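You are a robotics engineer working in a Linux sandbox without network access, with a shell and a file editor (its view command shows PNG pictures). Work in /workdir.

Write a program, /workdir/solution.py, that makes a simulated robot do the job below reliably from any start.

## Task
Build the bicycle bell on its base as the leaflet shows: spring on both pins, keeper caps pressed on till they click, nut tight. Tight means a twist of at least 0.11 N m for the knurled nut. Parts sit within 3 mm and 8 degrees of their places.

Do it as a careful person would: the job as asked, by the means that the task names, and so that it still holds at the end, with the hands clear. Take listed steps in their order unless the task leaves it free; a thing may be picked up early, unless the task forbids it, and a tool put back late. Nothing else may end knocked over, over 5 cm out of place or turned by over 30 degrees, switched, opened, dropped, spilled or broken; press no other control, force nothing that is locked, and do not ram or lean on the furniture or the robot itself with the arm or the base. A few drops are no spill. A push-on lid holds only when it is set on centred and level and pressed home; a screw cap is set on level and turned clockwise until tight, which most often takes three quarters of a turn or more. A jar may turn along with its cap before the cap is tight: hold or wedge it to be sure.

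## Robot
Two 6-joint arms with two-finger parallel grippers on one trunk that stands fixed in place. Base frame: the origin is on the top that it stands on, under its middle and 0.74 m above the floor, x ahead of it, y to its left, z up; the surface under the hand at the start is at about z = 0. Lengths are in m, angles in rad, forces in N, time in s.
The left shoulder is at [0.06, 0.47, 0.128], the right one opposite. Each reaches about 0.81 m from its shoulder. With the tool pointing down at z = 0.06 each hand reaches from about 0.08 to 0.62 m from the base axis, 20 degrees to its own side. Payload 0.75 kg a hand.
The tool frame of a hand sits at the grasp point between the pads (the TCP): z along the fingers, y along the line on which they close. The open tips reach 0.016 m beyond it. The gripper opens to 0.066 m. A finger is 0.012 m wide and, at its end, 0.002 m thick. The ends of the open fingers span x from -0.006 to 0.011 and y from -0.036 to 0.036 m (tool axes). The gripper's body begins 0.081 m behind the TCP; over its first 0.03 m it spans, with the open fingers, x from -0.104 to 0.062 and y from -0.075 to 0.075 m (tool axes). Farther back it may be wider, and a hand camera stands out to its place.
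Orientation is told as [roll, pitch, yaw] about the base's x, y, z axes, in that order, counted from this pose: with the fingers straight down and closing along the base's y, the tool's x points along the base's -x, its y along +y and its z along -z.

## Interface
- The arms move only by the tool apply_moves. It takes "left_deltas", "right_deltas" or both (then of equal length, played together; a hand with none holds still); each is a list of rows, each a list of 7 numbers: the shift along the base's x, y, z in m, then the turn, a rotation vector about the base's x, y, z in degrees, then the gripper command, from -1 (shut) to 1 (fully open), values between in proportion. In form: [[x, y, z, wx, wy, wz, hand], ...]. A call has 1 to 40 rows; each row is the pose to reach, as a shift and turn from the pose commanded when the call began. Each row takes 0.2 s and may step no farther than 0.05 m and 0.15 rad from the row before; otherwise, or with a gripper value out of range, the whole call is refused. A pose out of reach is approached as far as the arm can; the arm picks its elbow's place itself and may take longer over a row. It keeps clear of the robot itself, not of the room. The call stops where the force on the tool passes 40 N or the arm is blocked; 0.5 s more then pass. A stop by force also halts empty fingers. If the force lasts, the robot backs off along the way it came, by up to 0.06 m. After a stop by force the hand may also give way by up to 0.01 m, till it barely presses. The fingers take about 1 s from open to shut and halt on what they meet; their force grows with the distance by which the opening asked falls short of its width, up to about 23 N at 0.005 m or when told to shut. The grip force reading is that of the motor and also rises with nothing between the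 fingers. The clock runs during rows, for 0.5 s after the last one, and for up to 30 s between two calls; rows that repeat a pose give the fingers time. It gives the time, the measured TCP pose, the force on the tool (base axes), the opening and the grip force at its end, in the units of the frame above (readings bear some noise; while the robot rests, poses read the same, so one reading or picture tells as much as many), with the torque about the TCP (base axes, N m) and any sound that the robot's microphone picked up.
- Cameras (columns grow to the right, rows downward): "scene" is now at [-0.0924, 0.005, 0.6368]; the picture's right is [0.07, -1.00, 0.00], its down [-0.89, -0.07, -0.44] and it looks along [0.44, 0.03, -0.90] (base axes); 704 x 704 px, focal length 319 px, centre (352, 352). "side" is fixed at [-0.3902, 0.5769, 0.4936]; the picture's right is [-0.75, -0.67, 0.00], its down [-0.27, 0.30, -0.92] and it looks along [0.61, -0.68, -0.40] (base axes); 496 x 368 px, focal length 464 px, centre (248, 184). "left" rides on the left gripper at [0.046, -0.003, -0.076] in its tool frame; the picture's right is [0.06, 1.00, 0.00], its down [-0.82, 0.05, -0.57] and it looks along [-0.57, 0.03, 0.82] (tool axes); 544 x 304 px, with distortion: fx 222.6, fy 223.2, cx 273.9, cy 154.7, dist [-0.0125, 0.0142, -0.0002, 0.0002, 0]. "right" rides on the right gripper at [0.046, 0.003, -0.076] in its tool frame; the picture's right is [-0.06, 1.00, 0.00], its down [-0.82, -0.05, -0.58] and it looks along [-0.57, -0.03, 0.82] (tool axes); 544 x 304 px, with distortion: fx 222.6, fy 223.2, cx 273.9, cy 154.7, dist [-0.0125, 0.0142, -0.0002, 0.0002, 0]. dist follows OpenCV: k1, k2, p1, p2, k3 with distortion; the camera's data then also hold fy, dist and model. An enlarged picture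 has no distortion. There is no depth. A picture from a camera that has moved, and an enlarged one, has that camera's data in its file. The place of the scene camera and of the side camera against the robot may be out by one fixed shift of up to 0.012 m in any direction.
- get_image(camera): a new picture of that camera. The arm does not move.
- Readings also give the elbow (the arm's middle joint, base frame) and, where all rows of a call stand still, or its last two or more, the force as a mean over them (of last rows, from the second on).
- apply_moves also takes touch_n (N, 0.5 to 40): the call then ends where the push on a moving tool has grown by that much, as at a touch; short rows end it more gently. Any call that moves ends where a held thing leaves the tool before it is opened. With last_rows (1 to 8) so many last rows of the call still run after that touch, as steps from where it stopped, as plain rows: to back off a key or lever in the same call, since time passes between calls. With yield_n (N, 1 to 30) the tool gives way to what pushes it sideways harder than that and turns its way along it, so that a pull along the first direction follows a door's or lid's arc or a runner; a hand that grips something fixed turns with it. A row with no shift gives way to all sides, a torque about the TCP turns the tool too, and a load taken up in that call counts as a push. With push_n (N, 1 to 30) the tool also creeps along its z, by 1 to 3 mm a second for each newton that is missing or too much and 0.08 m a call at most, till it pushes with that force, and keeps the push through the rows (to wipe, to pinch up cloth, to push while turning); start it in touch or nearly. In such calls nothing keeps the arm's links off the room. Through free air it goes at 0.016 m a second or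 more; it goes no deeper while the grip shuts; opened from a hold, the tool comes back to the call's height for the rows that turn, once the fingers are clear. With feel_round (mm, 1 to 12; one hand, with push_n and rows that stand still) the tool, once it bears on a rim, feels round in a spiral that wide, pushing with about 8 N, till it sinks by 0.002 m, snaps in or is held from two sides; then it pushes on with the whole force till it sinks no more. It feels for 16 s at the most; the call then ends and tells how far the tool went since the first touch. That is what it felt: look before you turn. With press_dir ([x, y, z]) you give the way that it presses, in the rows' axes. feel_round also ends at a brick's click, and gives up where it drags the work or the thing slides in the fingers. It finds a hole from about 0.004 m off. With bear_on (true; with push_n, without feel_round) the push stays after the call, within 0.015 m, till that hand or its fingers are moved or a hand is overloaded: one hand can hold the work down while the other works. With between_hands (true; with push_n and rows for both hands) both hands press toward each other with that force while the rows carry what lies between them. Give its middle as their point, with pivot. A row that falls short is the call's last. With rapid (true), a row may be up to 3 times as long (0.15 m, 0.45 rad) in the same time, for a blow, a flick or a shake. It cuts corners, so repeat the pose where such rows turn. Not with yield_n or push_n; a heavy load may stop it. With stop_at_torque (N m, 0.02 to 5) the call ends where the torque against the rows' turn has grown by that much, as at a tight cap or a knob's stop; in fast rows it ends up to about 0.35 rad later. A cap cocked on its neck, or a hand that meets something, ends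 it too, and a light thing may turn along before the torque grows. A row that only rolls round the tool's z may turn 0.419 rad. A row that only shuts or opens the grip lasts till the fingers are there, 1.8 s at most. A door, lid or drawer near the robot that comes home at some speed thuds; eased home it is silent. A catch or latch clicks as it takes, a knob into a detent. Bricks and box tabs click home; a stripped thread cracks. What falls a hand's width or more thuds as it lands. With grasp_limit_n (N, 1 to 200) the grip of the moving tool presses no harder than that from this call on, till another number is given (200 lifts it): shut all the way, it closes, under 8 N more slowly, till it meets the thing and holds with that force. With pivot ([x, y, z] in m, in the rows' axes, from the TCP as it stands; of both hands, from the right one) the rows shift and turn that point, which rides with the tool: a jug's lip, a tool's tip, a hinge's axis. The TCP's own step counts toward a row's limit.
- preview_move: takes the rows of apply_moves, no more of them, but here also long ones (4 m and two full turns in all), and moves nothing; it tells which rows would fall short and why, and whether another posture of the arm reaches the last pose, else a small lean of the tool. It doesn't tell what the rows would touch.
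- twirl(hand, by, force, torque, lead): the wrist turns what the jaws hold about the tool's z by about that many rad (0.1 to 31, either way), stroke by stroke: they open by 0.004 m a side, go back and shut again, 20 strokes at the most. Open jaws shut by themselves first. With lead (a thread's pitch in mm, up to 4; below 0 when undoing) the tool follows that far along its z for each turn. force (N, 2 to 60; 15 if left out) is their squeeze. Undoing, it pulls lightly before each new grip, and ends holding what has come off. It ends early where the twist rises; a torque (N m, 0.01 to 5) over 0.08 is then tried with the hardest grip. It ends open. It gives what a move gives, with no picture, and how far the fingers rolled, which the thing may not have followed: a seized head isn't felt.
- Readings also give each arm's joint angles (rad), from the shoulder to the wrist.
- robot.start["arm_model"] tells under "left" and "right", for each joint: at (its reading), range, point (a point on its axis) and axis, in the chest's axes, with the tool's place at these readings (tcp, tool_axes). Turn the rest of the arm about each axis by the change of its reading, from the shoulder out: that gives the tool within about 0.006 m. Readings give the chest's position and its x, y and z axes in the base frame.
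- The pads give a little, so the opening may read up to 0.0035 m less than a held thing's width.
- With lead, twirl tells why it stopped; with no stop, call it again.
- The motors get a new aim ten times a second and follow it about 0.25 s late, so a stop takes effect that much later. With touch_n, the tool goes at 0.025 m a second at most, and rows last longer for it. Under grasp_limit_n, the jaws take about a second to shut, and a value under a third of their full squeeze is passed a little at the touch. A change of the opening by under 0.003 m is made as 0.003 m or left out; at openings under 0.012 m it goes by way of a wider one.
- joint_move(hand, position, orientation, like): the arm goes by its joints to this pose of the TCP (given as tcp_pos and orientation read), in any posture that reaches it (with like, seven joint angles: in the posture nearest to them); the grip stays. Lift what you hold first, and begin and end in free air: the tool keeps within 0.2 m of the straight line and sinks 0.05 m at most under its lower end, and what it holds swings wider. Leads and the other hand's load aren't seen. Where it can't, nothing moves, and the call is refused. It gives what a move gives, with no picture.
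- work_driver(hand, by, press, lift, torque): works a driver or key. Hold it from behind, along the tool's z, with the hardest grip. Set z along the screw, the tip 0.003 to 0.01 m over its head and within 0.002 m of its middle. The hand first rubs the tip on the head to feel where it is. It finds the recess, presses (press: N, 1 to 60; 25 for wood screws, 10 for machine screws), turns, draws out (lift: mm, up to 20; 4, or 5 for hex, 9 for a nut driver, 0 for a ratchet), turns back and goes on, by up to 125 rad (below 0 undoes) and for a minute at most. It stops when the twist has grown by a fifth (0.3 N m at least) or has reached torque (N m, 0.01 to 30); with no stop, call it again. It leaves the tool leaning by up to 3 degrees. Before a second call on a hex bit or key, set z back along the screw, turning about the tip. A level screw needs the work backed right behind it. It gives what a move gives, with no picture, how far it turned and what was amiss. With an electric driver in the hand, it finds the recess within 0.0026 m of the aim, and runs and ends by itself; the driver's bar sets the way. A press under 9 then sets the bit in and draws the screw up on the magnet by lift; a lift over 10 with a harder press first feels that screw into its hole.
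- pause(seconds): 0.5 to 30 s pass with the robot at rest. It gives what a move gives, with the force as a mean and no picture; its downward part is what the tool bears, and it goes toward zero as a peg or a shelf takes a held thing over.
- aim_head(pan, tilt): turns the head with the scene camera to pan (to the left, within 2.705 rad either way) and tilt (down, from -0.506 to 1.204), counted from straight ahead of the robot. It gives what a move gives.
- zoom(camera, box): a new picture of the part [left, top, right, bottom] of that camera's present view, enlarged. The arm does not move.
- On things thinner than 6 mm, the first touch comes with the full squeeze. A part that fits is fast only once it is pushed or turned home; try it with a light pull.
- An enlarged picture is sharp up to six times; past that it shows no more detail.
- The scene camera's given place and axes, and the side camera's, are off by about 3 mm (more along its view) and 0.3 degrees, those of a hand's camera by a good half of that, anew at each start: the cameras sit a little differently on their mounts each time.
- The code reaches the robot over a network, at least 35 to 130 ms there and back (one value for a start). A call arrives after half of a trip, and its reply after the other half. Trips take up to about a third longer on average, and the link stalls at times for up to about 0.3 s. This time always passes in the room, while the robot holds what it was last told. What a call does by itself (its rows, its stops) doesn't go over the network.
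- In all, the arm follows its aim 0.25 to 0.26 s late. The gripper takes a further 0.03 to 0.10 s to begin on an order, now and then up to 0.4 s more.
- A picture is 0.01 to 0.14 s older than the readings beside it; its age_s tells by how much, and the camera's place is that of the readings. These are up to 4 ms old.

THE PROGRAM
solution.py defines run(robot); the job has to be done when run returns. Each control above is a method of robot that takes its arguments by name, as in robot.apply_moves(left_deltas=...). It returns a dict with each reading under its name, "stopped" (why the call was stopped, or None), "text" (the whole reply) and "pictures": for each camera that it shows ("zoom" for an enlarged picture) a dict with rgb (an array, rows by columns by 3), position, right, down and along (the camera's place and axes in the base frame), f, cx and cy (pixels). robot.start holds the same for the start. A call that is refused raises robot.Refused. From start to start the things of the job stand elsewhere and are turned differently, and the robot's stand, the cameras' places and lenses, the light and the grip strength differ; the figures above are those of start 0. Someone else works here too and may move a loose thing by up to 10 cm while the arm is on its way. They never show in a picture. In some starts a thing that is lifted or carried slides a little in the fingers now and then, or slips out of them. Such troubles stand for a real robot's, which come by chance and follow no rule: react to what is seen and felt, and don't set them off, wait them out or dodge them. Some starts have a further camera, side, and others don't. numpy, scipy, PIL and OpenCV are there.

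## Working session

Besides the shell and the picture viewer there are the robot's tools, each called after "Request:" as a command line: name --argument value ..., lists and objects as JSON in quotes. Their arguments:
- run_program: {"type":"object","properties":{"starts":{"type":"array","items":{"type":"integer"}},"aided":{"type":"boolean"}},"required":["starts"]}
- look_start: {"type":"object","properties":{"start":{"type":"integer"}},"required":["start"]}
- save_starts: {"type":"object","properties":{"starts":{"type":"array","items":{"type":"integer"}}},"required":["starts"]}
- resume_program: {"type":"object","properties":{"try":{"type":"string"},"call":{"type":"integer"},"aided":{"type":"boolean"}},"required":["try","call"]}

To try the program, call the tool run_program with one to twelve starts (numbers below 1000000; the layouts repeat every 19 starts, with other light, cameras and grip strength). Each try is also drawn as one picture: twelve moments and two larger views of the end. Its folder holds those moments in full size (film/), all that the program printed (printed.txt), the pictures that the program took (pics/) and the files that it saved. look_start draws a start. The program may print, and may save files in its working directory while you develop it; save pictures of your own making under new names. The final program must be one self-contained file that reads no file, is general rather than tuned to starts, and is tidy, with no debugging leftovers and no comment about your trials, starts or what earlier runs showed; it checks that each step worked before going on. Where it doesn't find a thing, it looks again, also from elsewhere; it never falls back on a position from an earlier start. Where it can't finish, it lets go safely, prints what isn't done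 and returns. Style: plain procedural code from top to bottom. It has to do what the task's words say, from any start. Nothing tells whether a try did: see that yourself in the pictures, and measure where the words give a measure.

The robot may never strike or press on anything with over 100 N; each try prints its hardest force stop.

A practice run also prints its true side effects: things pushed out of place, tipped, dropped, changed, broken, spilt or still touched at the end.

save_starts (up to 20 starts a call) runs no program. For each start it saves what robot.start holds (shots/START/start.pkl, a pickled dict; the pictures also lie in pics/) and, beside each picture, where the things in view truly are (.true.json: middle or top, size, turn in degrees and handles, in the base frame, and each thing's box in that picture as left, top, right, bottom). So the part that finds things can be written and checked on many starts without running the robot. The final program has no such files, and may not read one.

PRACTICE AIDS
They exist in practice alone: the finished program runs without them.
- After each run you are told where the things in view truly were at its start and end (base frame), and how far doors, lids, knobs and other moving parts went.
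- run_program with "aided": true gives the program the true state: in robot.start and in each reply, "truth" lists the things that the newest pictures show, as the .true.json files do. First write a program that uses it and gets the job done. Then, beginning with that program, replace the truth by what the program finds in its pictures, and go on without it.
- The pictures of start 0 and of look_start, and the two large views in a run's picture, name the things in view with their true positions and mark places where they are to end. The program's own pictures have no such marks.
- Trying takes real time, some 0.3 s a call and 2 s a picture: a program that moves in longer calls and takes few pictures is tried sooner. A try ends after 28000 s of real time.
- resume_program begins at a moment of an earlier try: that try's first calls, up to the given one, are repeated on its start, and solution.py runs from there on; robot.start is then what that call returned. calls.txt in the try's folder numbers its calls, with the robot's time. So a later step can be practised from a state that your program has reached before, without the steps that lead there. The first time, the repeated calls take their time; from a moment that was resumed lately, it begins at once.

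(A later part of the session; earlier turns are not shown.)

```bash
cd /workdir; cat src/40_arm.py; cat dev/base.py; cat dev/chaos_stub.py
```

```text
# ---------------------------------------------------------------- moving the arms
# Friction and gravity keep the tool some millimetres off its command. The offset is steady while
# the tool goes down, so exact places are reached from above, and each hand learns its offset on the way.

JOINTS = [0, 1, 3, 4, 5, 6]
DOWN = np.diag([-1.0, 1.0, -1.0])
UP = np.array([0.0, 0.0, 1.0])
FULL_OPENING = 0.066
JOINT_PLAY = np.array([0.0, 0.015, 0.009, 0.0, 0.004, 0.0])
JOINT_STIFFNESS = np.array([43.0, 265.0, 227.0, 10.4, 37.0, 10.4])  # N m per rad


def new_hand(robot, name):
    model = robot.start["arm_model"][name]
    at, points = np.array(model["at"])[JOINTS], np.array(model["point"])[JOINTS]
    upper = points[2] - points[1]
    side = 1 if name == "left" else -1
    hand = dict(
        robot=robot, name=name, side=side, grip=1.0, held=None, parked=False,
        shoulder=points[1] + robot.start["chest position"], sense=np.sign(model["axis"][0][2]),
        links=(norm(upper), norm(points[4] - points[2]), norm(model["tcp"] - points[4])),
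        bend=math.atan2(np.cross(model["axis"][1], UP) @ upper, upper[2]) - at[1],
        limits=np.array(model["range"])[JOINTS],
        lead=np.zeros(6), retreat=None, play=np.zeros(3), waist_play=0.0025, clicked=False, match=0.0,
        lean=np.eye(3), offset=np.zeros(3), at_bell=(np.eye(3), np.zeros(3)), tips=np.array([0, 0, 0.016]))
    take_readings(hand, robot.start)
    hand["command"] = hand["read"].copy()
    return hand


def arm_pose(hand, angles):
    """The tool's pose, the elbow and the wrist at these joint angles."""
    upper, fore, tool = hand["links"]
    waist = turn([0, 0, hand["sense"] * angles[0]])
    elbow = hand["shoulder"] + upper * (waist @ turn([0, angles[1] + hand["bend"], 0]))[:, 2]
    axes = waist @ turn([0, angles[1] + angles[2], 0])
    wrist = elbow + fore * axes[:, 2]
    axes = axes @ turn([0, 0, hand["sense"] * angles[3]]) @ turn([0, angles[4], 0]) @ turn([0, 0, hand["sense"] * angles[5]])
    return pose(wrist + tool * axes[:, 2], axes), elbow, wrist


def arm_angles(hand, frame, wrist=0):
    """Joint angles for a tool pose; out of reach, the arm is stretched toward it.

    The wrist bends to the side that the sign of wrist gives, or else to that which asks less roll of the forearm."""
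    upper, fore, tool = hand["links"]
    x, y, z = frame[:3, 3] - tool * frame[:3, 2] - hand["shoulder"]
    fold = math.acos(min(1.0, (x * x + y * y + z * z - upper ** 2 - fore ** 2) / (2 * upper * fore)))
    lift = math.atan2(math.hypot(x, y), z) - math.atan2(fore * math.sin(fold), upper + fore * math.cos(fold))
    waist = math.atan2(y, x)
    rest = (turn([0, 0, waist]) @ turn([0, lift + fold, 0])).T @ frame[:3, :3]
    side = math.copysign(1, wrist or rest[0, 2])
    return np.array([hand["sense"] * waist, lift - hand["bend"], fold + hand["bend"],
                     hand["sense"] * math.atan2(side * rest[1, 2], side * rest[0, 2]),
                     side * math.acos(np.clip(rest[2, 2], -1, 1)),
                     hand["sense"] * math.atan2(side * rest[2, 1], -side * rest[2, 0])])


def angles_now(hand, frame):
    """Joint angles for a tool pose near the present one."""
    return arm_angles(hand, frame, hand["reply"][hand["name"] + "_joint angles"][5])


def strain(hand, angles):
    """How awkward a posture is: 0 when easy, infinite where the arm cannot work."""
    spare = np.minimum(angles - hand["limits"][:, 0], hand["limits"][:, 1] - angles).min()
    if spare < 0.05 or angles[2] < 0.6 or abs(angles[4]) < 0.3:
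        return math.inf
    return (4 * max(0, 1.05 - angles[2]) + 4 * max(0, 0.25 - spare) + 2 * max(0, 0.8 - abs(angles[4]))
            + 0.3 * abs(angles[3]) + 2 * (angles[4] < 0) + 3 * (abs(angles[4]) < 0.4))


def take_readings(hand, reply):
    name = hand["name"]
    hand["read"] = pose(reply[name + "_tcp_pos"],
                        Rotation.from_euler("xyz", reply[name + "_orientation"]).as_matrix() @ DOWN)
    hand["opening"] = reply[name + "_gripper_width"]
    hand["reply"] = reply
    hand["clicked"] |= any("heard" in line and ("snap" in line or "click" in line) for line in reply["text"].splitlines())
    trace_reply(reply)


def facing(hand, frame):
    """The turn of the waist toward a frame."""
    return turn(UP * math.atan2(*(frame[:3, 3] - hand["shoulder"])[1::-1]))


def true_tool(hand):
    """The tool's pose, corrected by what the hand's camera has shown."""
    waist = facing(hand, hand["read"])
    return pose(hand["read"][:3, 3] + hand["offset"], waist @ hand["lean"] @ waist.T @ hand["read"][:3, :3])


def correct(hand, seen, true):
    """Mends the hand's pose so that what its camera has shown at one frame lies at the true one."""
    tool, waist = true @ inverse(seen) @ true_tool(hand), facing(hand, hand["read"])
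    hand["offset"] = tool[:3, 3] - hand["read"][:3, 3]
    hand["lean"] = waist.T @ tool[:3, :3] @ hand["read"][:3, :3].T @ waist


def trust_bell(hand):
    """Takes up again the corrections that the hand's camera last found at the bell."""
    hand["lean"], hand["offset"] = hand["at_bell"]


def grip_frame(hand):
    """The tool's axes, with the origin midway between the fingertips."""
    return true_tool(hand) @ pose(hand["tips"])


def as_read(hand, frame):
    """The tool pose that the readings show when the fingertips are at this frame."""
    tool = shifted(frame @ pose(-hand["tips"]), -hand["offset"])
    waist = facing(hand, tool)
    return pose(tool[:3, 3], waist @ hand["lean"].T @ waist.T @ tool[:3, :3])


def play(hand, steps, **options):
    """Plays rows that are given as steps from the commanded pose. Tells whether they were in reach."""
    rows = np.c_[steps[:, :3], np.degrees(steps[:, 3:]), np.full(len(steps), hand["grip"])]
    reply = hand["robot"].apply_moves(**{hand["name"] + "_deltas": rows.tolist()}, **options)
    hand["command"], hand["parked"] = nudged(hand["command"], steps[-1]), False
    take_readings(hand, reply)
    if reply["stopped"]:
        hand["lead"] = np.zeros(6)
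    elif "out of reach" not in reply["text"]:
        return True
    hand["command"], hand["play"] = nudged(hand["read"], hand["lead"]), np.zeros(3)
    require(not reply["stopped"] or "torque grew" in reply["stopped"], reply["stopped"])
    return False


def send(hand, commands, **options):
    """Plays commanded tool poses, with as many rows between them as the step limits need."""
    poses, last = [], hand["command"]
    for command in commands:
        step = gap(last, command)
        count = max(1, math.ceil(norm(step[:3]) / 0.045), math.ceil(norm(step[3:]) / 0.14))
        poses += [nudged(last, step * (index + 1) / count) for index in range(count)]
        last = command
    while poses:
        steps = np.array([gap(hand["command"], item) for item in poses[:40]])
        count = len(steps) if np.linalg.norm(steps[:, 3:], axis=1).max() < 2.8 else 19
        if not play(hand, steps[:count], **options):
            return False
        poses = poses[count:]
    return True


def roll(hand, angle, **options):
    """Rolls the wrist alone, clockwise as seen from the arm. Tells whether it went all the way."""
    angles = np.linspace(0, angle, math.ceil(abs(angle) / 0.39) + 1)[1:, None] if angle else np.zeros((1, 1))
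    return play(hand, angles * np.r_[0, 0, 0, hand["command"][:3, 2]], **options)


def by_joints(hand, command, angles):
    """In free air, goes to a tool pose in the posture nearest to the angles. The command is then known exactly."""
    orientation = Rotation.from_matrix(command[:3, :3] @ DOWN).as_euler("xyz")
    take_readings(hand, hand["robot"].joint_move(hand=hand["name"], position=command[:3, 3].tolist(),
                                                 orientation=orientation.tolist(), like=np.insert(angles, 2, 0).tolist()))
    stopped = hand["reply"]["stopped"]
    hand["command"], hand["parked"] = hand["read"] if stopped else command, False
    require(not stopped, stopped)


def set_opening(hand, opening, **options):
    hand["grip"] = float(np.clip(2 * opening / FULL_OPENING - 1, -1, 1))
    send(hand, [hand["command"]], **options)


def sink(hand, frame, point=np.zeros(3), back=UP, last=2.0 * MM, guided=False, waits=0, stray=math.inf):
    """Brings the fingertips to a frame from the direction back, in shrinking steps, steering by the readings.

    Near the end it waits up to so many steps to get in line; where a pin guides the hand, it hardly steers.
    Gives how far short a point of the grip frame ends, or infinity if it gets farther than stray off its line."""
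    goal = carry(frame, point)
    radius = (goal - hand["shoulder"]) * [1, 1, 0]
    across = unit(np.cross(UP, radius))
    # A stretched arm sinks by more than it is told for as long as its shoulder sticks.
    swing = arm_angles(hand, shifted(hand["read"], MM * UP))[1] - arm_angles(hand, hand["read"])[1]
    excess = float(np.clip(1 + norm(radius) * swing / MM, 1, 3))
    level, step, behind, aside, free_force = None, 0.0, 0.0, 0.0, 0.0
    for _ in range(30):
        here = grip_frame(hand)
        miss, askew = goal - carry(here, point), gap(here, frame)[3:]
        height = -miss @ back
        miss = miss + height * back
        stuck = level is not None and step > 0 and level - height < 0.25 * step
        behind = 0.0 if level is None else max(0.0, behind + 0.8 * step - (level - height))
        force = back @ hand["reply"][hand["name"] + "_ft_force"]
        free_force = free_force if stuck else max(force, 4.0)
        if norm(miss) > stray:
            return math.inf
        if height < 0.4 * last:
            break
        if stuck and (behind > (7 * MM if guided else max(0.018, 0.048 * norm(radius))) or force > free_force + 12):
            send(hand, [shifted(hand["command"], behind * back)])
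            return height
        step = (height if height < 1.4 * last else max(last, min(0.35 * height, 6 * MM if guided else 1))) / excess
        if waits and height < 4.5 * MM and norm(miss) > 0.7 * MM:
            step, waits, stuck = 0.0, waits - 1, False
        if 0.5 * MM < abs(aside) < 2 * MM and not guided:
            left_over = miss @ across / aside
            hand["waist_play"] *= 0.85 if left_over < -0.6 else 1.08 if left_over > 0.8 and hand["waist_play"] < 0.003 else 1
        aside = miss @ across
        gain = 0.0 if guided else 1.0 if level is None and height > 0.016 else 0.7 if height > 8 * MM else 0.5
        askew = askew * gain * (height > 8 * MM and norm(askew) > 0.006)
        play = across * hand["waist_play"] * norm(radius) * np.clip(aside / (0.8 * MM), -1, 1) * (not guided)
        # While the elbow sticks, steering along the arm would only pile up.
        steer = gain * (0.3 * miss + 0.7 * aside * across if stuck else miss)
        if guided and norm(miss) > MM:
            steer = 0.5 * (miss - MM * unit(miss))
        shift = steer - step * back + play - hand["play"] - np.cross(askew, here[:3, :3] @ (hand["tips"] + point))
        hand["play"], level = play, height
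        if not send(hand, [nudged(hand["command"], np.r_[shift, askew])] * (2 if norm(shift) > 4 * MM else 1)):
            break
        hand["lead"] = np.clip(gap(hand["read"], shifted(hand["command"], -play)), -0.06, 0.06)
        trace('   sink %.1f' % (step * 1e3), np.array([unit(radius), across, UP]) @ (goal - carry(grip_frame(hand), point)) * 1e3, np.degrees(gap(grip_frame(hand), frame)[3:]), 'F%.0f' % (back @ hand['reply'][hand['name'] + '_ft_force']))
    return (carry(grip_frame(hand), point) - goal) @ back


def rise(hand, distance, way=UP, share=1.0):
    """Draws the hand straight back. The joints' play is taken up first, or the tool would swing aside."""
    start, angles = grip_frame(hand), angles_now(hand, hand["read"])
    senses = np.clip((angles_now(hand, shifted(hand["read"], MM * way)) - angles) / (0.3 * MM), -1, 1)
    play = gap(hand["read"], arm_pose(hand, angles + 2 * JOINT_PLAY * senses)[0])
    step, refusals = share * play + np.r_[2 * MM * way, 0, 0, 0], 0
    for _ in range(14):
        refusals += not send(hand, [nudged(hand["command"], step)] * 2)
        moved = grip_frame(hand)[:3, 3] - start[:3, 3]
        done = moved @ way
        trace('   rise', moved * 1e3, np.degrees(gap(start, grip_frame(hand))[3:]), hand['reply'][hand['name'] + '_ft_force'])
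        if done > distance - 2 * MM or refusals > 3:
            break
        step = np.r_[min(distance - done, max(3 * MM, 0.8 * done)) * way - 0.7 * (moved - done * way), 0, 0, 0]
    hand["lead"], hand["play"] = np.clip(gap(hand["read"], hand["command"]), -0.06, 0.06), np.zeros(3)


def retreat(hand):
    """Goes straight back to where the hand's last journey ended."""
    if hand["retreat"] is not None and norm(hand["retreat"] - hand["read"][:3, 3]) > 8 * MM:
        way = hand["retreat"] - hand["read"][:3, 3]
        hand["retreat"] = None
        rise(hand, norm(way), unit(way))


def vertical_force(hand):
    return hand["reply"][hand["name"] + "_ft_force"][2]


def press(hand, force):
    """Presses down ever harder, till there is a click or the force is reached, and eases off again.

    Each joint is told to turn by as much as it yields under the load, so that the push stays upright."""
    start, place, angles = hand["command"], grip_frame(hand)[:3, 3], arm_angles(hand, hand["read"])
    heights = [carry(arm_pose(hand, angles + step)[0], hand["tips"])[2] for step in 1e-3 * np.eye(7, 6)]
    yields = (heights[6] - np.array(heights[:6])) / 1e-3 / JOINT_STIFFNESS
    aside = np.zeros(3)
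    for load in np.arange(3, 50, 2.5):
        aside += 0.5 * (place - grip_frame(hand)[:3, 3]) * [1, 1, 0]
        command = shifted(arm_pose(hand, arm_angles(hand, start) + load * yields)[0], aside)
        if hand["clicked"] or vertical_force(hand) > force or norm(aside) > 0.02 or not send(hand, [command] * 2):
            break
        trace('   press', load, gap(start, hand['command'])[:3] * 1e3, (grip_frame(hand)[:3, 3] - place) * 1e3, hand['reply'][hand['name'] + '_ft_force'])
    send(hand, [nudged(hand["command"], gap(hand["command"], start) * share) for share in (0.3, 0.6, 1, 1)])
import sys,glob,pickle,json,time
sys.path.insert(0,'/workdir/dev')
from mont import mont
for _f in sorted(glob.glob('/workdir/src/*.py')): exec(compile(open(_f).read(),_f,'exec'))
np.set_printoptions(precision=3,suppress=True,linewidth=170)
def overlay(view,items,covers=(),k=2,crop=None):
    im=cv2.resize(view['rgb'],None,fx=k,fy=k,interpolation=cv2.INTER_CUBIC)
    for j,(shape,frame) in enumerate(items):
        _,_,px,_=seen_edges(shape,frame,view,covers)
        for u,v in px: cv2.circle(im,(int(((u+.5)*k-.5)*16),int(((v+.5)*k-.5)*16)),12,[(0,255,0),(255,0,255),(0,255,255),(255,255,0)][j%4],-1,cv2.LINE_AA,4)
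    return im
def loadpic(f):
    c=json.load(open(f.replace('.png','.json'))); c={k:(np.array(v) if isinstance(v,list) else v) for k,v in c.items()}
    c['rgb']=cv2.imread(f)[...,::-1].copy(); return prepared(c)
DEBUG=None
def trace(*a):
    if DEBUG: print(*[np.round(x,2) if isinstance(x,(np.ndarray,float)) else x for x in a],file=DEBUG,flush=True)
VIEWS=[0]
def trace_view(name,view,items,covers=()):
    if DEBUG:
        import os; os.makedirs('v',exist_ok=True); VIEWS[0]+=1; trace('  [v%d %s]'%(VIEWS[0],name))
        cv2.imwrite('v/%03d_%s.jpg'%(VIEWS[0],name),overlay(view,items,covers,k=2 if view['rgb'].shape[1]<600 else 1)[...,::-1],[1,88])
        pickle.dump(dict(view={k:view[k] for k in('f','cx','cy','frame','camera')},rgb=cv2.imencode('.png',view['rgb'])[1],frames=[f for _,f in items],covers=[(len(c[0]['points']),c[1],c[2]) for c in covers]),open('v/%03d.pkl'%VIEWS[0],'wb'))
def trace_reply(reply):
    if DEBUG:
        L=[l for l in reply.get('text','').split('\n') if not l.startswith(('left_','right_','clock','chest','head pan','left joints allow','right joints allow','stops so far')) and l.strip()]
        if L or reply.get('stopped'): trace('  REPLY',reply.get('stopped'),' | '.join(L)[:600])
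class Count:
    def __init__(s,r,n=0): s.r=r; s.start=r.start; s.Refused=r.Refused; s.n=n
    def __getattr__(s,n):
        def f(**k):
            s.n+=1; return getattr(s.r,n)(**k)
        return f
def checkpoint(w,label,extra=None):
    r=w['robot']; w['robot']=None
    for h in w['hands'].values(): h['robot']=None; h['reply']={k:v for k,v in h['reply'].items() if k!='pictures'}
    pickle.dump((w,extra),open('ck_%d.pkl'%r.n,'wb')); w['robot']=r
    for h in w['hands'].values(): h['robot']=r
    trace('#### checkpoint',r.n,label,'t=%.0f'%(time.time()-T0))
def restore(robot,run,n):
    w,extra=pickle.load(open(glob.glob('/workdir/runs/%s*/ck_%d.pkl'%(run,n))[0],'rb')); w['robot']=Count(robot,n); w.setdefault('troubled',False); w['fixed'][0]=(robot_shape(w['hands'].values()),np.eye(4))
    for h in w['hands'].values(): h['robot']=w['robot']; h.setdefault('retreat',None); h['at_bell']=h['at_bell'] if isinstance(h['at_bell'],tuple) else (h['lean'],h['at_bell'])
    for p,f in zip(w['parts'],parts_in_order()):
        for k in ('period','yaws','shape','drop','slack','band','floor','entry','width','squeeze','shallows'): p[k]=f[k]
        p['colour']=f['colour']; p.setdefault('pegged',bool(p['rest'])); p['rest']=f['rest']; F=[F for sh,F in w['fixed'] if f['rest'] and sh is w['boards'][f['rest'][0]]]; p.setdefault('peg',F[0]@pose(np.array(f['rest'][1:])*MM) if F else None)
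        p.setdefault('failed',[]); p.setdefault('over_bell',False); p.setdefault('doubt',.33); p.setdefault('fast',p['built'] and p['kind']=='cap')
    return w
T0=time.time()
DEG=np.array([1e3,1e3,1e3,57.3,57.3,57.3])
def trace_truth(w,part):
    if DEBUG and 'truth' in w['robot'].start:
        T=w['robot'].get_image(camera='scene').get('truth') or []; T+=w['robot'].get_image(camera=[h for h in w['hands'].values() if not h['parked']][0]['name']).get('truth') or []
        T={(t['name'],tuple(t['centre'])):t for t in T if np.hypot(*(np.array(t['centre'][:2])-w['bell'][:2,3]))<.06}
        trace('  TRUTH bell yaw %.1f'%yaw_of(w['bell']),'; '.join('%s %s z%s y%.0f t%.0f'%(t['name'].split()[-1],t['centre'][:2],t['foot_top_z'],t['yaw'],t['tilt']) for t in T.values()))
def trace_checkpoint(w,label):
    if DEBUG and not any(p['name']==label and p['built'] and (p['fast'] or p['kind'] not in('cap','nut')) for p in w['parts']): checkpoint(w,label)
_run=run
def dev_run(robot,resume=None,first=None):
    global DEBUG,new_world,prepare,make_way
    DEBUG=open('dbg.txt','w')
    if resume:
        w=restore(robot,*resume); new_world=lambda r:w; make_way=(lambda *a:True) if w['parts'][0]['built'] else make_way; prepare=lambda w:(first and first(w),True)[1]; _run(w['robot'])
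    else: _run(Count(robot))
    print('time %.0f'%(time.time()-T0))
def trace_route(blocks,hand,route):
    if DEBUG:
        R=[min(travel_room(blocks,hand,a) for a in np.linspace(p,q,int(length_of(p,q)/.04)+2)) for p,q in zip(route,route[1:])]
        trace('  travel',hand['name'],len(route),np.round(np.array(R)*1e3),np.round(np.array([travel_room(blocks,hand,route[0]),travel_room(blocks,hand,route[-1])])*1e3))
def trace_identify(world,part,view,spot,reach,frame,like):
    if not DEBUG: return
    T=[t for t in TRUTH.values() if t['name'].split()[-1]==part['kind']]; c=carry(frame,part['middle'])
    t=min(T,key=lambda t:norm(np.array(t['centre'][:2])-c[:2]),default=None)
    trace('  identify',part['name'],view['camera'],np.round(c*1e3),round(lean_of(frame)),like,*(['| true',np.round(np.array(t['centre'])*1e3),t['tilt']] if t else []))
    hand=world['hands'].get(view['camera'])
    pickle.dump(dict(n=VIEWS[0],part=part['name'],spot=spot,reach=reach,truth=T,like=like,frame=frame,bell=world['bell'],fixed=[(len(s['solids']),len(s['points']),F) for s,F in world['fixed']],
        parts=[{k:p[k] for k in('frame','built','rest','pegged')} for p in world['parts']],table=world['lenses'][view['camera']]['table'],finger=hand and (hand['opening'],grip_frame(hand))),open('v/id_%03d.pkl'%VIEWS[0],'wb'))
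TRUTH={}
CHAOS=dict(p=0,arm=None,left=0,rng=None,world=None,done={})
def _count_getattr(s,n):
    def f(**k):
        s.n+=1; C=CHAOS; w=C['world']; drop=False
        if n=='apply_moves' and C['p'] and w:
            key=[q for q in k if q.endswith('_deltas')][0]; h=w['hands'][key[:-7]]
            if h['held'] is None: C['arm']=None
            elif C['arm'] is None and len(k[key])>8:
                C['arm']=h['held']['name']; C['left']=-1
                if C['rng'].random()<C['p'] and not C['done'].get(C['arm']) and C['arm'] in C['kinds']: C['left']=0 if C['rng'].random()<.6 else int(C['rng'].integers(1,16))
            if C['arm'] and C['left']>=0:
                if C['left']==0:
                    R=k[key]; i=int(C['rng'].integers(0,len(R))); R=(R+[R[-1]]*3)[:min(40,i+4)]; g=min(1,2*(h['opening']+.012)/.066-1)
                    k[key]=[r[:6]+[g if j>=i else r[6]] for j,r in enumerate(R)]; drop=True; C['done'][C['arm']]=1
                C['left']-=1
        r=getattr(s.r,n)(**k)
        if drop:
            s.n+=1; r=dict(s.r.apply_moves(**{key:[[0]*6+[-1]]*3})); r['stopped']='CHAOS the held thing left the tool'; trace('CHAOS drop',C['arm'],r[key[:-7]+'_tcp_pos'])
        T=r.get('truth') or []
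        for name in {t['name'] for t in T}:
            new=[t for t in T if t['name']==name]
            if len(new)>1 or name.split()[-1] not in('ring','cap'):
                for q in [q for q in TRUTH if q[0]==name]: del TRUTH[q]
            for t in new: TRUTH[name,tuple(t['centre'])]=t
        return r
    return f
Count.__getattr__=_count_getattr
def chaos_run(robot,p,kinds=None,tries=7):
    global new_world,persist
    _nw,_ps=new_world,persist
    def new_world(r):
        CHAOS['world']=_nw(r); return CHAOS['world']
    def persist(world,what,n,step,*a):
        ok=_ps(world,what,min(n,tries),step,*a)
        if not ok and step is fit_on:
            trace('GIVEUP',what); print('GIVEUP',what); a[0]['frame']=None
            return what not in('lever','rotor','dome')
        return ok
    CHAOS.update(p=p,kinds=kinds or [q['name'] for q in parts_in_order()],rng=np.random.default_rng(int(abs(robot.start['left_tcp_pos'][0])*1e4+abs(robot.start['right_tcp_pos'][2])*1e5)))
    dev_run(robot)
FEAT={}
exec(open('/workdir/dev/base.py').read())
def run(robot): chaos_run(robot, 0.35, None, 10)
```

```bash
cd /workdir; cat src/20_shapes.py; cat src/00_head.py
```

```text
# The bell's frame: origin in the middle of the dish's floor, x toward the stand's blue block.
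DISH_HEIGHT = 78 * MM
SHOULDER_HEIGHT, POST_HEIGHT = 33 * MM, 52 * MM
LEVER_PIN, GEAR_PIN, SPRING_PIN = (-23.0, -2.0), (0.0, 20.5), (17.0, -20.0)
PIN_ON_LEVER = (7.2, -15.4)
SPRING_EYE = 16.45


def add_pin(shape, x, y, radius, bottom, top):
    add_lathe(shape, x, y, [(radius, bottom), (radius, top - 1.5), (radius / 2, top)])


def with_bore(shape, radius):
    """Finishes a part with a blind bore in its underside, which tells which way up it lies."""
    bore = new_shape(0.4)
    add_circle(bore, 0, 0, radius, 0)
    add_circle(shape, 0, 0, radius, 0)
    return dict(finish(shape), bore=dict(finish(bore), solids=shape["solids"]))


def add_post(shape):
    add_lathe(shape, 0, 0, [(4.5, 0), (4.5, 32.3), (4.0, 33)])
    add_lathe(shape, 0, 0, [(2.5, 33), (2.5, 50.7), (1.5, 51.9)])


def post_shape():
    shape = new_shape(0.9)
    add_post(shape)
    return finish(shape)


def add_dish(shape):
    add_lathe(shape, 0, 0, [(37, -3), (37, 0)])
    shape["solids"][-1]["flat"] = True
    start, end = 230.0, 545.0
    for radius, z in ((37, 4), (35.5, 4), (35.5, 0)):
        add_circle(shape, 0, 0, radius, z, 0, start, end)
    angles = np.linspace(start, end, 19)
    for first, second in zip(angles, angles[1:]):
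        feet = [bar(angle, 0, radius, 0)[1] for angle in (first, second) for radius in (35.95, 37.3)]
        add_solid(shape, [[*foot, z] for foot in feet for z in (-0.5, 4)])
    for angle in (start, end):
        inner, outer = bar(angle, 35.5, 37, 0)[:2]
        add_line(shape, [*inner, 4], [*outer, 4])
        add_line(shape, [*outer, 0], [*outer, 4])
    add_post(shape)
    add_pin(shape, *LEVER_PIN, 2.0, 0, 9.2)
    add_pin(shape, *GEAR_PIN, 2.0, 0, 9.2)
    add_lathe(shape, *SPRING_PIN, [(3.6, 0), (3.6, 2.6)])
    add_pin(shape, *SPRING_PIN, 1.5, 2.6, 8.5)


def dish_shape():
    shape = new_shape(0.9)
    add_dish(shape)
    return finish(shape)


def stand_shape():
    shape = new_shape(1.5)
    add_dish(shape)
    add_tube(shape, 11, -42, 80, -16)
    add_prism(shape, box(51, 73, -17, 17), -72, -1)
    add_prism(shape, box(23, 101, -44, 44), -78, -72)
    shape["solids"][-1]["flat"] = True
    for x, y in box(30, 94, -37, 37):
        add_lathe(shape, x, y, [(4.3, -72), (4.3, -71.5)])
    return finish(shape)


def lever_shape():
    shape = new_shape(0.6)
    add_lathe(shape, 0, 0, [(6, 0), (6, 8.5)])
    add_circle(shape, 0, 0, 2.2, 8.5)
    for angle, length in ((228.0, 35.2), (295.1, 17.0)):
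        outline = bar(angle, 0, length, 3.85)
        add_prism(shape, outline, 0, 2.5, posts=False)
        add_lathe(shape, *outline[1:3].mean(0), [(3.85, 0), (3.85, 2.5)])
    add_pin(shape, *PIN_ON_LEVER, 1.5, 2.5, 8.5)
    add_prism(shape, bar(54.1, 3, 26.8, 0.8, 6.7), 0, 2.5, posts=False)
    add_prism(shape, bar(228.0, 31.7, 48.6, 2.4), 1.0, 16)
    return finish(shape)


def spring_shape():
    shape = new_shape(0.4)
    for x in (-SPRING_EYE, SPRING_EYE):
        add_circle(shape, x, 0, 3.2, 0.4)
        add_circle(shape, x, 0, 2.25, 0.4)
        add_solid(shape, np.r_[round_points(x, 0, 3.2, -0.4, 12), round_points(x, 0, 3.2, 0.4, 12)])
    add_tube(shape, 3.03, -11, 11, 0)
    return dict(finish(shape), step=1.8)


def gear_shape():
    shape = new_shape(0.5)
    outline = teeth(11.53, 13.17)
    for z in (4.0, 8.5):
        for here, there in zip(outline, np.roll(outline, -1, 0)):
            add_line(shape, [*here, z], [*there, z])
    add_circle(shape, 0, 0, 2.2, 8.5)
    add_solid(shape, np.r_[round_points(0, 0, 13.1, 4.0, 22), round_points(0, 0, 13.1, 8.5, 22)])
    add_solid(shape, np.r_[round_points(0, 0, 5, 0, 12), round_points(0, 0, 5, 4.0, 12)])
    add_circle(shape, 0, 0, 2.2, 0)
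    return finish(shape)


def rotor_shape(rings=(), caps=()):
    """The rotor, with rings and caps on the pins at the given x. Its rings are loose, so they only hide things."""
    shape = new_shape(0.6)
    add_solid(shape, np.r_[round_points(0, 0, 7.3, 0, 12), round_points(0, 0, 7.3, 9, 12)])
    add_lathe(shape, 0, 0, [(7, 9), (7, 26)])
    add_circle(shape, 0, 0, 4.8, 26)
    add_prism(shape, bar(0, -21, 21, 4), 10.5, 13.5, posts=False)
    for x in (-21, 21):
        add_lathe(shape, x, 0, [(7.5, 10.5), (7.5, 13.5)])
        if x in rings:
            add_solid(shape, np.r_[round_points(x, 0, 9.6, 13.3, 16), round_points(x, 0, 9.6, 16.5, 16)])
        if x in caps:
            add_lathe(shape, x, 0, [(6, 17.5), (6, 24.5), (5, 25.5)])
        else:
            add_lathe(shape, x, 0, [(2.7, 16.5 if x in rings else 13.5), (2.7, 17.5)])
            add_pin(shape, x, 0, 2.0, 17.5, 23)
    return finish(shape)


def ring_shape():
    shape = new_shape(0.5)
    add_lathe(shape, 0, 0, [(8.9, 0.2), (8.9, 2.85)])
    add_circle(shape, 0, 0, 3.5, 3)
    return finish(shape)


def cap_shape():
    shape = new_shape(0.4)
    add_lathe(shape, 0, 0, [(6, 0), (6, 7), (5, 8)])
    return with_bore(shape, 2.2)


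def dome_shape():
    shape = new_shape(0.8)
    add_smooth(shape, [(40, 0)] + [(40 * math.cos(a), 3 + 23 * math.sin(a))
                                   for a in np.radians([0, 10, 20, 30, 40, 50, 60, 73])])
    add_lathe(shape, 0, 0, [(12, 25), (12, 34), (11, 35)])
    add_circle(shape, 0, 0, 2.8, 35)
    return finish(shape)


def crown_shape():
    """The top of the seated dome's knob, with the end of the post."""
    shape = new_shape(1.0)
    add_lathe(shape, 0, 0, [(12, 33), (12, 34), (11, 35)])
    shape["points"], shape["tangents"], shape["probes"] = (shape[key][1:] for key in ("points", "tangents", "probes"))
    shape["step"] = 0.25
    add_circle(shape, 0, 0, 2.8, 35)
    add_lathe(shape, 0, 0, [(2.5, 35), (2.5, 40.7), (1.5, 41.9)])
    return finish(shape)


def nut_shape():
    shape = new_shape(0.5)
    add_lathe(shape, 0, 0, [(8, 0), (8, 9)])
    add_smooth(shape, [(7.3 * math.cos(a), 9 + 4.8 * math.sin(a)) for a in np.radians([0, 15, 30, 45, 60, 75, 88])])
    return with_bore(shape, 2.6)


def finger_corners(opening, side, back):
    """The corners of a finger's cross-section so many mm behind its tip, in the grip frame."""
    inner, outer = opening / MM / 2 + 0.1 * back, opening / MM / 2 + 1.75 + 0.42 * back
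    near, far = 4.92 + 0.21 * back, -4.92 - 0.37 * back
    return np.array([[x, side * y, -back] for x, y in ((near, inner), (near, outer), (far, outer), (far, inner))])


def fingers_shape(opening):
    """Both fingers in the grip frame: the tool's axes, with the origin midway between the tips."""
    shape = new_shape(0.7)
    for side in (-1, 1):
        tip, middle = finger_corners(opening, side, 0), finger_corners(opening, side, 26)
        for index in range(4):
            add_line(shape, tip[index], tip[index - 1])
            add_line(shape, tip[index], middle[index])
        add_solid(shape, np.r_[tip, finger_corners(opening, side, 70)])
    return finish(shape)



BOARD_TOP = 14 * MM


def board_shape(pegs, marks):
    """A board with its pegs (x, y, radius, top) and the four places that stand out on it."""
    shape = new_shape(3.0)
    add_prism(shape, box(-105, 105, -95, 95), 0, BOARD_TOP / MM, posts=False)
    shape["solids"][-1]["flat"] = True
    for x, y, radius, top in pegs:
        add_lathe(shape, x, y, [(radius, BOARD_TOP / MM), (radius, top)])
    shape["marks"] = np.array(marks) * MM
    return finish(shape)


def gear_board_shape():
    rests = [(x, 45, 2.0, 22) for x in range(38, 63, 4)]
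    pegs = [(-40, 45, 8.5, 23), (-57, 26, 4.5, 23), (-55, -50, 8, 23), (35, -50, 9, 19), (35, -50, 4, 32)]
    return board_shape(pegs + rests, [(-50, 34), (50, 45), (-55, -50), (35, -50)])


def dome_board_shape():
    pegs = [(-70, -55, 7.5, 23), (-15, -55, 7.5, 23), (35, -55, 5, 20), (80, -55, 5, 20)]
    return board_shape(pegs, [peg[:2] for peg in pegs])


def leaflet_shape():
    """A wedge, with the origin in the middle of its front foot and x pointing into it."""
    shape = new_shape(10)
    add_line(shape, [0, -210, 1], [0, 210, 1])
    add_solid(shape, [[x, y, z] for x, z in ((0, 0), (195, 0), (195, 270), (180, 270)) for y in (-210, 210)])
    return finish(shape)


def new_part(kind, shape, colour, width, band, floor, entry, period=0.0, **more):
    """A part and its way of being held (all in mm).

    The fingers close on the width around the height band, with their tips at floor, or by one of shallows higher.
    Its bore meets the pin at the height entry above its seat. It looks the same after a turn by period,
    which is 0 if it is round. Its seat lies on its host, or else in the dish; rest tells of its peg on a board.
    It is let go at the height drop above its seat, or up to slack higher."""
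    corners = np.concatenate([solid["corners"] for solid in shape["solids"]])
    middle = (corners.min(0) + corners.max(0)) / 2
    return {"kind": kind, "name": kind, "shape": shape, "colour": colour, "width": width * MM, "band": band * MM,
            "floor": floor * MM, "entry": entry * MM, "period": period, "corners": corners, "middle": middle,
            "radius": np.linalg.norm(corners - middle, axis=1).max(),
            "host": None, "rest": None, "peg": None, "pegged": "rest" in more, "drop": 0.4 * MM, "slack": 2.5 * MM, "squeeze": 200, "shallows": (0,), "yaws": np.arange(0, max(1, period), 15),
            "frame": None, "over_bell": False, "sure": False, "built": False, "fast": False, "decoys": [], "doubt": 0.33, "failed": [], **more}


def parts_in_order():
    """The parts in the order of the leaflet."""
    lever = new_part("lever", lever_shape(), "red", 12, 6.3, 3.4, 9.2, 360, seat=(*LEVER_PIN, 0), rest=(0, -40, 45, 23),
                     slack=4 * MM)
    spring = new_part("spring", spring_shape(), "grey", 39.5, 0, -2.9, 5.4, 180, host=lever, rest=(0, 50, 45, 25),
                      drop=2.7 * MM, squeeze=7, shallows=(0, 0.8, 1.5), yaws=[90])
    gear = new_part("gear", gear_shape(), "grey", 25.5, 6.3, 3.6, 9.2, 360, seat=(*GEAR_PIN, 0), rest=(0, -55, -50, 23),
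                    slack=4 * MM, yaws=TEETH)
    rotor = new_part("rotor", rotor_shape(), "blue", 14, 21, 15.5, 52, 180, seat=(0, 0, 0), slack=0.012)
    rings = [new_part("ring", ring_shape(), "grey", 18, 1.5, -1.5, 9.5, name=name + " ring", host=rotor, shallows=(0, 2.2),
                      seat=(x, 0, 13.5), rest=(1, peg, -55, 23)) for name, x, peg in (("first", -21, -70), ("second", 21, -15))]
    caps = [new_part("cap", cap_shape(), "black", 12, 4.5, 2.0, 5.5, name=name + " cap", host=rotor,
                     seat=(x, 0, 17.5), rest=(1, peg, -55, 20)) for name, x, peg in (("first", -21, 35), ("second", 21, 80))]
    dome = new_part("dome", dome_shape(), "gold", 24, 30.5, 27, 17, seat=(0, 0, 10), slack=6 * MM)
    nut = new_part("nut", nut_shape(), "grey", 16, 5, 1.5, 7, host=dome, seat=(0, 0, 35), drop=4.8 * MM)
    return [lever, spring, gear, rotor, *rings, *caps, dome, nut]
import itertools
import math

import cv2
import numpy as np
from scipy.spatial import ConvexHull
from scipy.spatial.transform import Rotation

MM = 0.001



class Mishap(Exception):
    """A step did not work."""


def require(condition, complaint):
    if not condition:
        raise Mishap(complaint)
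```

```bash
cd /workdir; cat src/30_fit.py; cat dev/ed.py; cat dev/lg.sh; cat dev/drops.py
```

```text
# ---------------------------------------------------------------- fitting shapes to pictures

def prepared(picture):
    """Adds the camera's pose and the colour gradients to a picture."""
    axes = np.array([picture["right"], picture["down"], picture["along"]]).T
    view = dict(picture, frame=pose(picture["position"], Rotation.from_matrix(axes).as_matrix()))
    smooth = cv2.GaussianBlur(picture["rgb"].astype(np.float32), (0, 0), 0.9)
    gain = 1.0 / (cv2.blur(smooth.mean(2), (9, 9)) + 60.0)[..., None]
    view["smooth"] = smooth
    view["gx"] = cv2.Sobel(smooth, cv2.CV_32F, 1, 0, scale=0.125) * gain
    view["gy"] = cv2.Sobel(smooth, cv2.CV_32F, 0, 1, scale=0.125) * gain
    view["grain"] = max(0.003, float(np.median(np.sqrt((view["gx"][::3, ::3] ** 2).sum(2)))))
    return view


def project(view, points):
    local = carry(inverse(view["frame"]), points)
    return local[..., :2] / local[..., 2:].clip(1e-3) * view["f"] + [view["cx"], view["cy"]] - 0.5


def sight(view, pixels):
    """Directions of the lines of sight through pixels."""
    flat = (np.asarray(pixels, float) + 0.5 - [view["cx"], view["cy"]]) / view["f"]
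    return unit(np.concatenate([flat, np.ones_like(flat[..., :1])], -1) @ view["frame"][:3, :3].T)


def at_height(view, pixels, height):
    rays, eye = sight(view, pixels), view["frame"][:3, 3]
    return eye + rays * (height - eye[2]) / rays[..., 2:]


def seen_edges(shape, frame, view, covers=(), border=2):
    """The shape's edge points that show in a view: their numbers, places, pixels and normals.

    A shape may consist of pieces, each of which may hide those after it."""
    if "pieces" in shape:
        placed = [(piece, frame @ place, MM) for piece, place in shape["pieces"]]
        found = [seen_edges(piece, place, view, [*covers, *placed[:index]], border)
                 for index, (piece, place, _) in enumerate(placed)]
        return tuple(np.concatenate(items) for items in zip(*found))
    eye = view["frame"][:3, 3]
    points, tangents = outlines(shape, carry(inverse(frame), eye))
    points, tangents = carry(frame, points), tangents @ frame[:3, :3].T
    pixels = project(view, points)
    ways = project(view, points + 0.1 * MM * tangents) - pixels
    height, width = view["rgb"].shape[:2]
    lengths = np.linalg.norm(ways, axis=1) * np.linalg.norm(points - eye, axis=1) / (0.1 * MM * view["f"])
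    keep = np.flatnonzero((pixels > border).all(1) & (pixels < [width - 1 - border, height - 1 - border]).all(1)
                          & (lengths > 0.3))
    keep = keep[~hidden(shape, frame, eye, points[keep])]
    for cover, place, slack in covers:
        keep = keep[~hidden(cover, place, eye, points[keep], slack)]
    return keep, points[keep], pixels[keep], unit(ways[keep]) @ [[0, 1], [-1, 0]]


def edge_peaks(view, pixels, normals, reach):
    """Offsets and strengths (0 to 1) of the picture's edges along each normal."""
    steps = np.arange(-reach - 1, reach + 2, dtype=np.float32)
    ways = normals @ [[0, -1], [1, 0]]
    spots = (pixels[:, None] + steps[None, :, None] * normals[:, None]).astype(np.float32)
    gx = gy = 0
    for slide in (-1.5, 0.0, 1.5):
        grid = spots + (slide * ways[:, None]).astype(np.float32)
        gx = gx + cv2.remap(view["gx"], grid, None, cv2.INTER_LINEAR) / 3
        gy = gy + cv2.remap(view["gy"], grid, None, cv2.INTER_LINEAR) / 3
    across = np.linalg.norm(gx * normals[:, None, :1] + gy * normals[:, None, 1:], axis=2)
    along = np.linalg.norm(gx * ways[:, None, :1] + gy * ways[:, None, 1:], axis=2)
    before, here, after = across[:, :-2], across[:, 1:-1], across[:, 2:]
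    offsets = steps[1:-1] + 0.5 * (before - after) / np.minimum(before - 2 * here + after, -1e-9)
    excess = (here - 2.0 * along[:, 1:-1] - view["grain"]).clip(0)
    peaks = (here > before) & (here >= after)
    return np.where(peaks, offsets, 0), peaks * excess / (excess + 0.012)


def edge_slopes(view, origin, points, normals):
    """How each edge moves along its normal, in pixels, when the shape is nudged."""
    local = carry(inverse(view["frame"]), points)
    slopes = np.c_[normals, -(normals * local[:, :2]).sum(1) / local[:, 2]] * view["f"] / local[:, 2:]
    slopes = slopes @ view["frame"][:3, :3].T
    return np.c_[slopes, np.cross(points - origin, slopes)]


def spread(across, up, tilt, yaw):
    """Covariance of a pose from spreads in mm and degrees."""
    return np.diag(np.r_[np.array([across, across, up]) * MM, np.radians([tilt, tilt, yaw])] ** 2)


def refine(shape, frame, views, prior, covariance, covers=(), widths=(4.0, 2.0, 1.0, 0.7)):
    """Pulls the shape's edges onto the pictures' edges. Gives the frame, the match and its covariance."""
    stiffness = np.linalg.inv(covariance)
    match, hessian = 0.0, stiffness
    for width in widths:
        found = []
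        for view in views:
            _, points, pixels, normals = seen_edges(shape, frame, view, covers)
            if len(points):
                found.append((edge_slopes(view, frame[:3, 3], points, normals),
                              *edge_peaks(view, pixels, normals, int(2.5 * width + 1.5))))
        if sum(len(item[0]) for item in found) < 12:
            return frame, 0.0, covariance
        slopes, offsets, strengths = (np.concatenate(items) for items in zip(*found))
        step, off_prior = np.zeros(6), gap(prior, frame)
        for _ in range(5):
            misses = offsets - (slopes @ step)[:, None]
            pulls = strengths * np.exp(-0.5 * (misses / width) ** 2)
            totals = pulls.sum(1)
            aims = (pulls * offsets).sum(1) / (totals + 1e-9)
            weights = totals / (totals + 0.3) * min(0.5, 100 / len(slopes)) / width ** 2
            hessian = slopes.T @ (weights[:, None] * slopes) + stiffness
            step = np.linalg.solve(hessian, slopes.T @ (weights * aims) - stiffness @ off_prior)
        match = float(pulls.max(1).mean())
        frame = nudged(frame, step)
    return frame, match, np.linalg.inv(hessian)


def edge_maps(view):
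    """For each of twelve directions, how strong an edge lies near each pixel."""
    if "maps" not in view:
        gx, gy = view["gx"], view["gy"]
        xx, xy, yy = (gx * gx).sum(2), (gx * gy).sum(2), (gy * gy).sum(2)
        view["maps"] = []
        for angle in np.arange(12) * np.pi / 12:
            c, s = math.cos(angle), math.sin(angle)
            across = (c * c * xx + 2 * c * s * xy + s * s * yy).clip(0)
            excess = (np.sqrt(across) - 1.5 * np.sqrt((xx + yy - across).clip(0)) - 1.5 * view["grain"]).clip(0)
            near = cv2.GaussianBlur(cv2.dilate(excess / (excess + 0.015), np.ones((3, 3), np.uint8)), (0, 0), 1.0)
            view["maps"].append(near - 0.6 * cv2.blur(near, (21, 21)))
    return view["maps"]


def slide(shape, frame, view, reach, covers=(), count=1):
    """Slides the shape's edges over the picture, up to reach pixels. Gives the best scores and pixel shifts."""
    _, _, pixels, normals = seen_edges(shape, frame, view, covers, border=-reach // 2)
    if len(pixels) < 12:
        return []
    chosen = np.linspace(0, len(pixels) - 1, min(len(pixels), 300)).astype(int)
    bins = np.round(np.arctan2(normals[chosen, 1], normals[chosen, 0]) * 12 / np.pi).astype(int) % 12
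    maps, (height, width) = edge_maps(view), view["rgb"].shape[:2]
    scores = np.zeros((2 * reach + 1, 2 * reach + 1), np.float32)
    for (u, v), index in zip(np.round(pixels[chosen]).astype(int) - reach, bins):
        left, top = max(u, 0), max(v, 0)
        right, bottom = min(u + 2 * reach + 1, width), min(v + 2 * reach + 1, height)
        if right > left and bottom > top:
            scores[top - v:bottom - v, left - u:right - u] += maps[index][top:bottom, left:right]
    best = []
    for _ in range(count):
        _, score, _, spot = cv2.minMaxLoc(scores)
        best.append((score / len(chosen), np.array(spot) - reach))
        cv2.circle(scores, spot, 6, -1e3, -1)
    return best


def moved_in_view(frame, view, shift, covariance):
    """The likeliest shift of the frame that moves its image by so many pixels."""
    origin = frame[:3, 3]
    start, eye = project(view, origin), view["frame"][:3, 3]
    ray = sight(view, start + shift)
    stiffness = np.linalg.inv(covariance[:3, :3])
    return shifted(frame, eye + ray * (ray @ stiffness @ (origin - eye)) / (ray @ stiffness @ ray) - origin)


def fits_near(shape, guesses, views, covariance, reach, covers=(), tries=6):
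    """The likeliest fits near the guessed frames, searched within reach (m) in the first view.

    The first guess is also tried where it stands."""
    view, starts = views[0], []
    for guess in guesses:
        pixels = int(np.clip(reach * view["f"] / norm(guess[:3, 3] - view["frame"][:3, 3]), 3, 200))
        for score, shift in slide(shape, guess, view, pixels, covers, 2):
            starts.append((score, moved_in_view(guess, view, shift, covariance)))
    starts.sort(key=lambda item: -item[0])
    starts = [start for score, start in starts[:tries] if score >= 0.6 * starts[0][0]] + guesses[:1]
    return [refine(shape, start, views, start, covariance, covers) for start in starts]


def locate(*arguments):
    """The best of those fits: its frame, its match and its covariance."""
    return max(fits_near(*arguments), key=lambda item: item[1])

def sub(f,a,b,n=1):
    s=open('/workdir/src/'+f).read(); assert s.count(a)>=1,(f,a); open('/workdir/src/'+f,'w').write(s.replace(a,b) if n==0 else s.replace(a,b,n))
def between(f,a,b,new):
    s=open('/workdir/src/'+f).read(); i=s.index(a); j=s.index(b,i) if b else len(s); open('/workdir/src/'+f,'w').write(s[:i]+new+s[j:])
#!/bin/bash
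# lg.sh RUN FROMPATTERN [TOPATTERN] : compact log
awk -v a="$2" -v b="${3:-ZZZZ}" '$0~a{f=1} f&&$0~b&&!($0~a){exit} f' /workdir/runs/$1/dbg.txt | grep -v "${4:-   sink\|   rise}" | tr -s ' ' | sed 's/\[ /[/g; s/ \]/]/g' | paste -sd' ' | sed 's/####/\n####/g; s/ part / /g; s/  */ /g; s/\[v\([0-9]*\) [a-z]*\]/v\1/g'
import sys,re,glob
for f in sorted(glob.glob('/workdir/runs/%s*/dbg.txt'%sys.argv[1])):
    L=open(f).read().split('\n'); print('#####',f.split('/')[-2])
    idx=[i for i,l in enumerate(L) if l.startswith('MISHAP') and 'left the tool' in l]
    for i in idx:
        name=re.match(r'MISHAP (.*?) (CHAOS|stopped)',L[i]).group(1)
        j=next((k for k in range(i+1,len(L)) if L[k].startswith('#### checkpoint') and name not in L[k]),len(L))
        seg=L[i:j]; drop=[l for l in L[i-4:i] if l.startswith('CHAOS')]
        ids=[l for l in seg if l.startswith('  identify')]
        true=[l.split('| true')[1].strip() for l in ids if '| true' in l]
        T=[t for k,t in enumerate(true) if k==0 or t!=true[k-1]]
        steps=[l[3:].replace(name,'').strip() for l in seg if l.startswith('==')]
        ck=[l.split()[2] for l in seg if l.startswith('#### checkpoint')][:1]
        print(' ',name,ck,drop and drop[0].split('[')[1],'GIVEUP' if any('GIVEUP' in l for l in seg) else 'ok','n_id',len(ids),'| true',T[:5],'|',steps[:8])
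```

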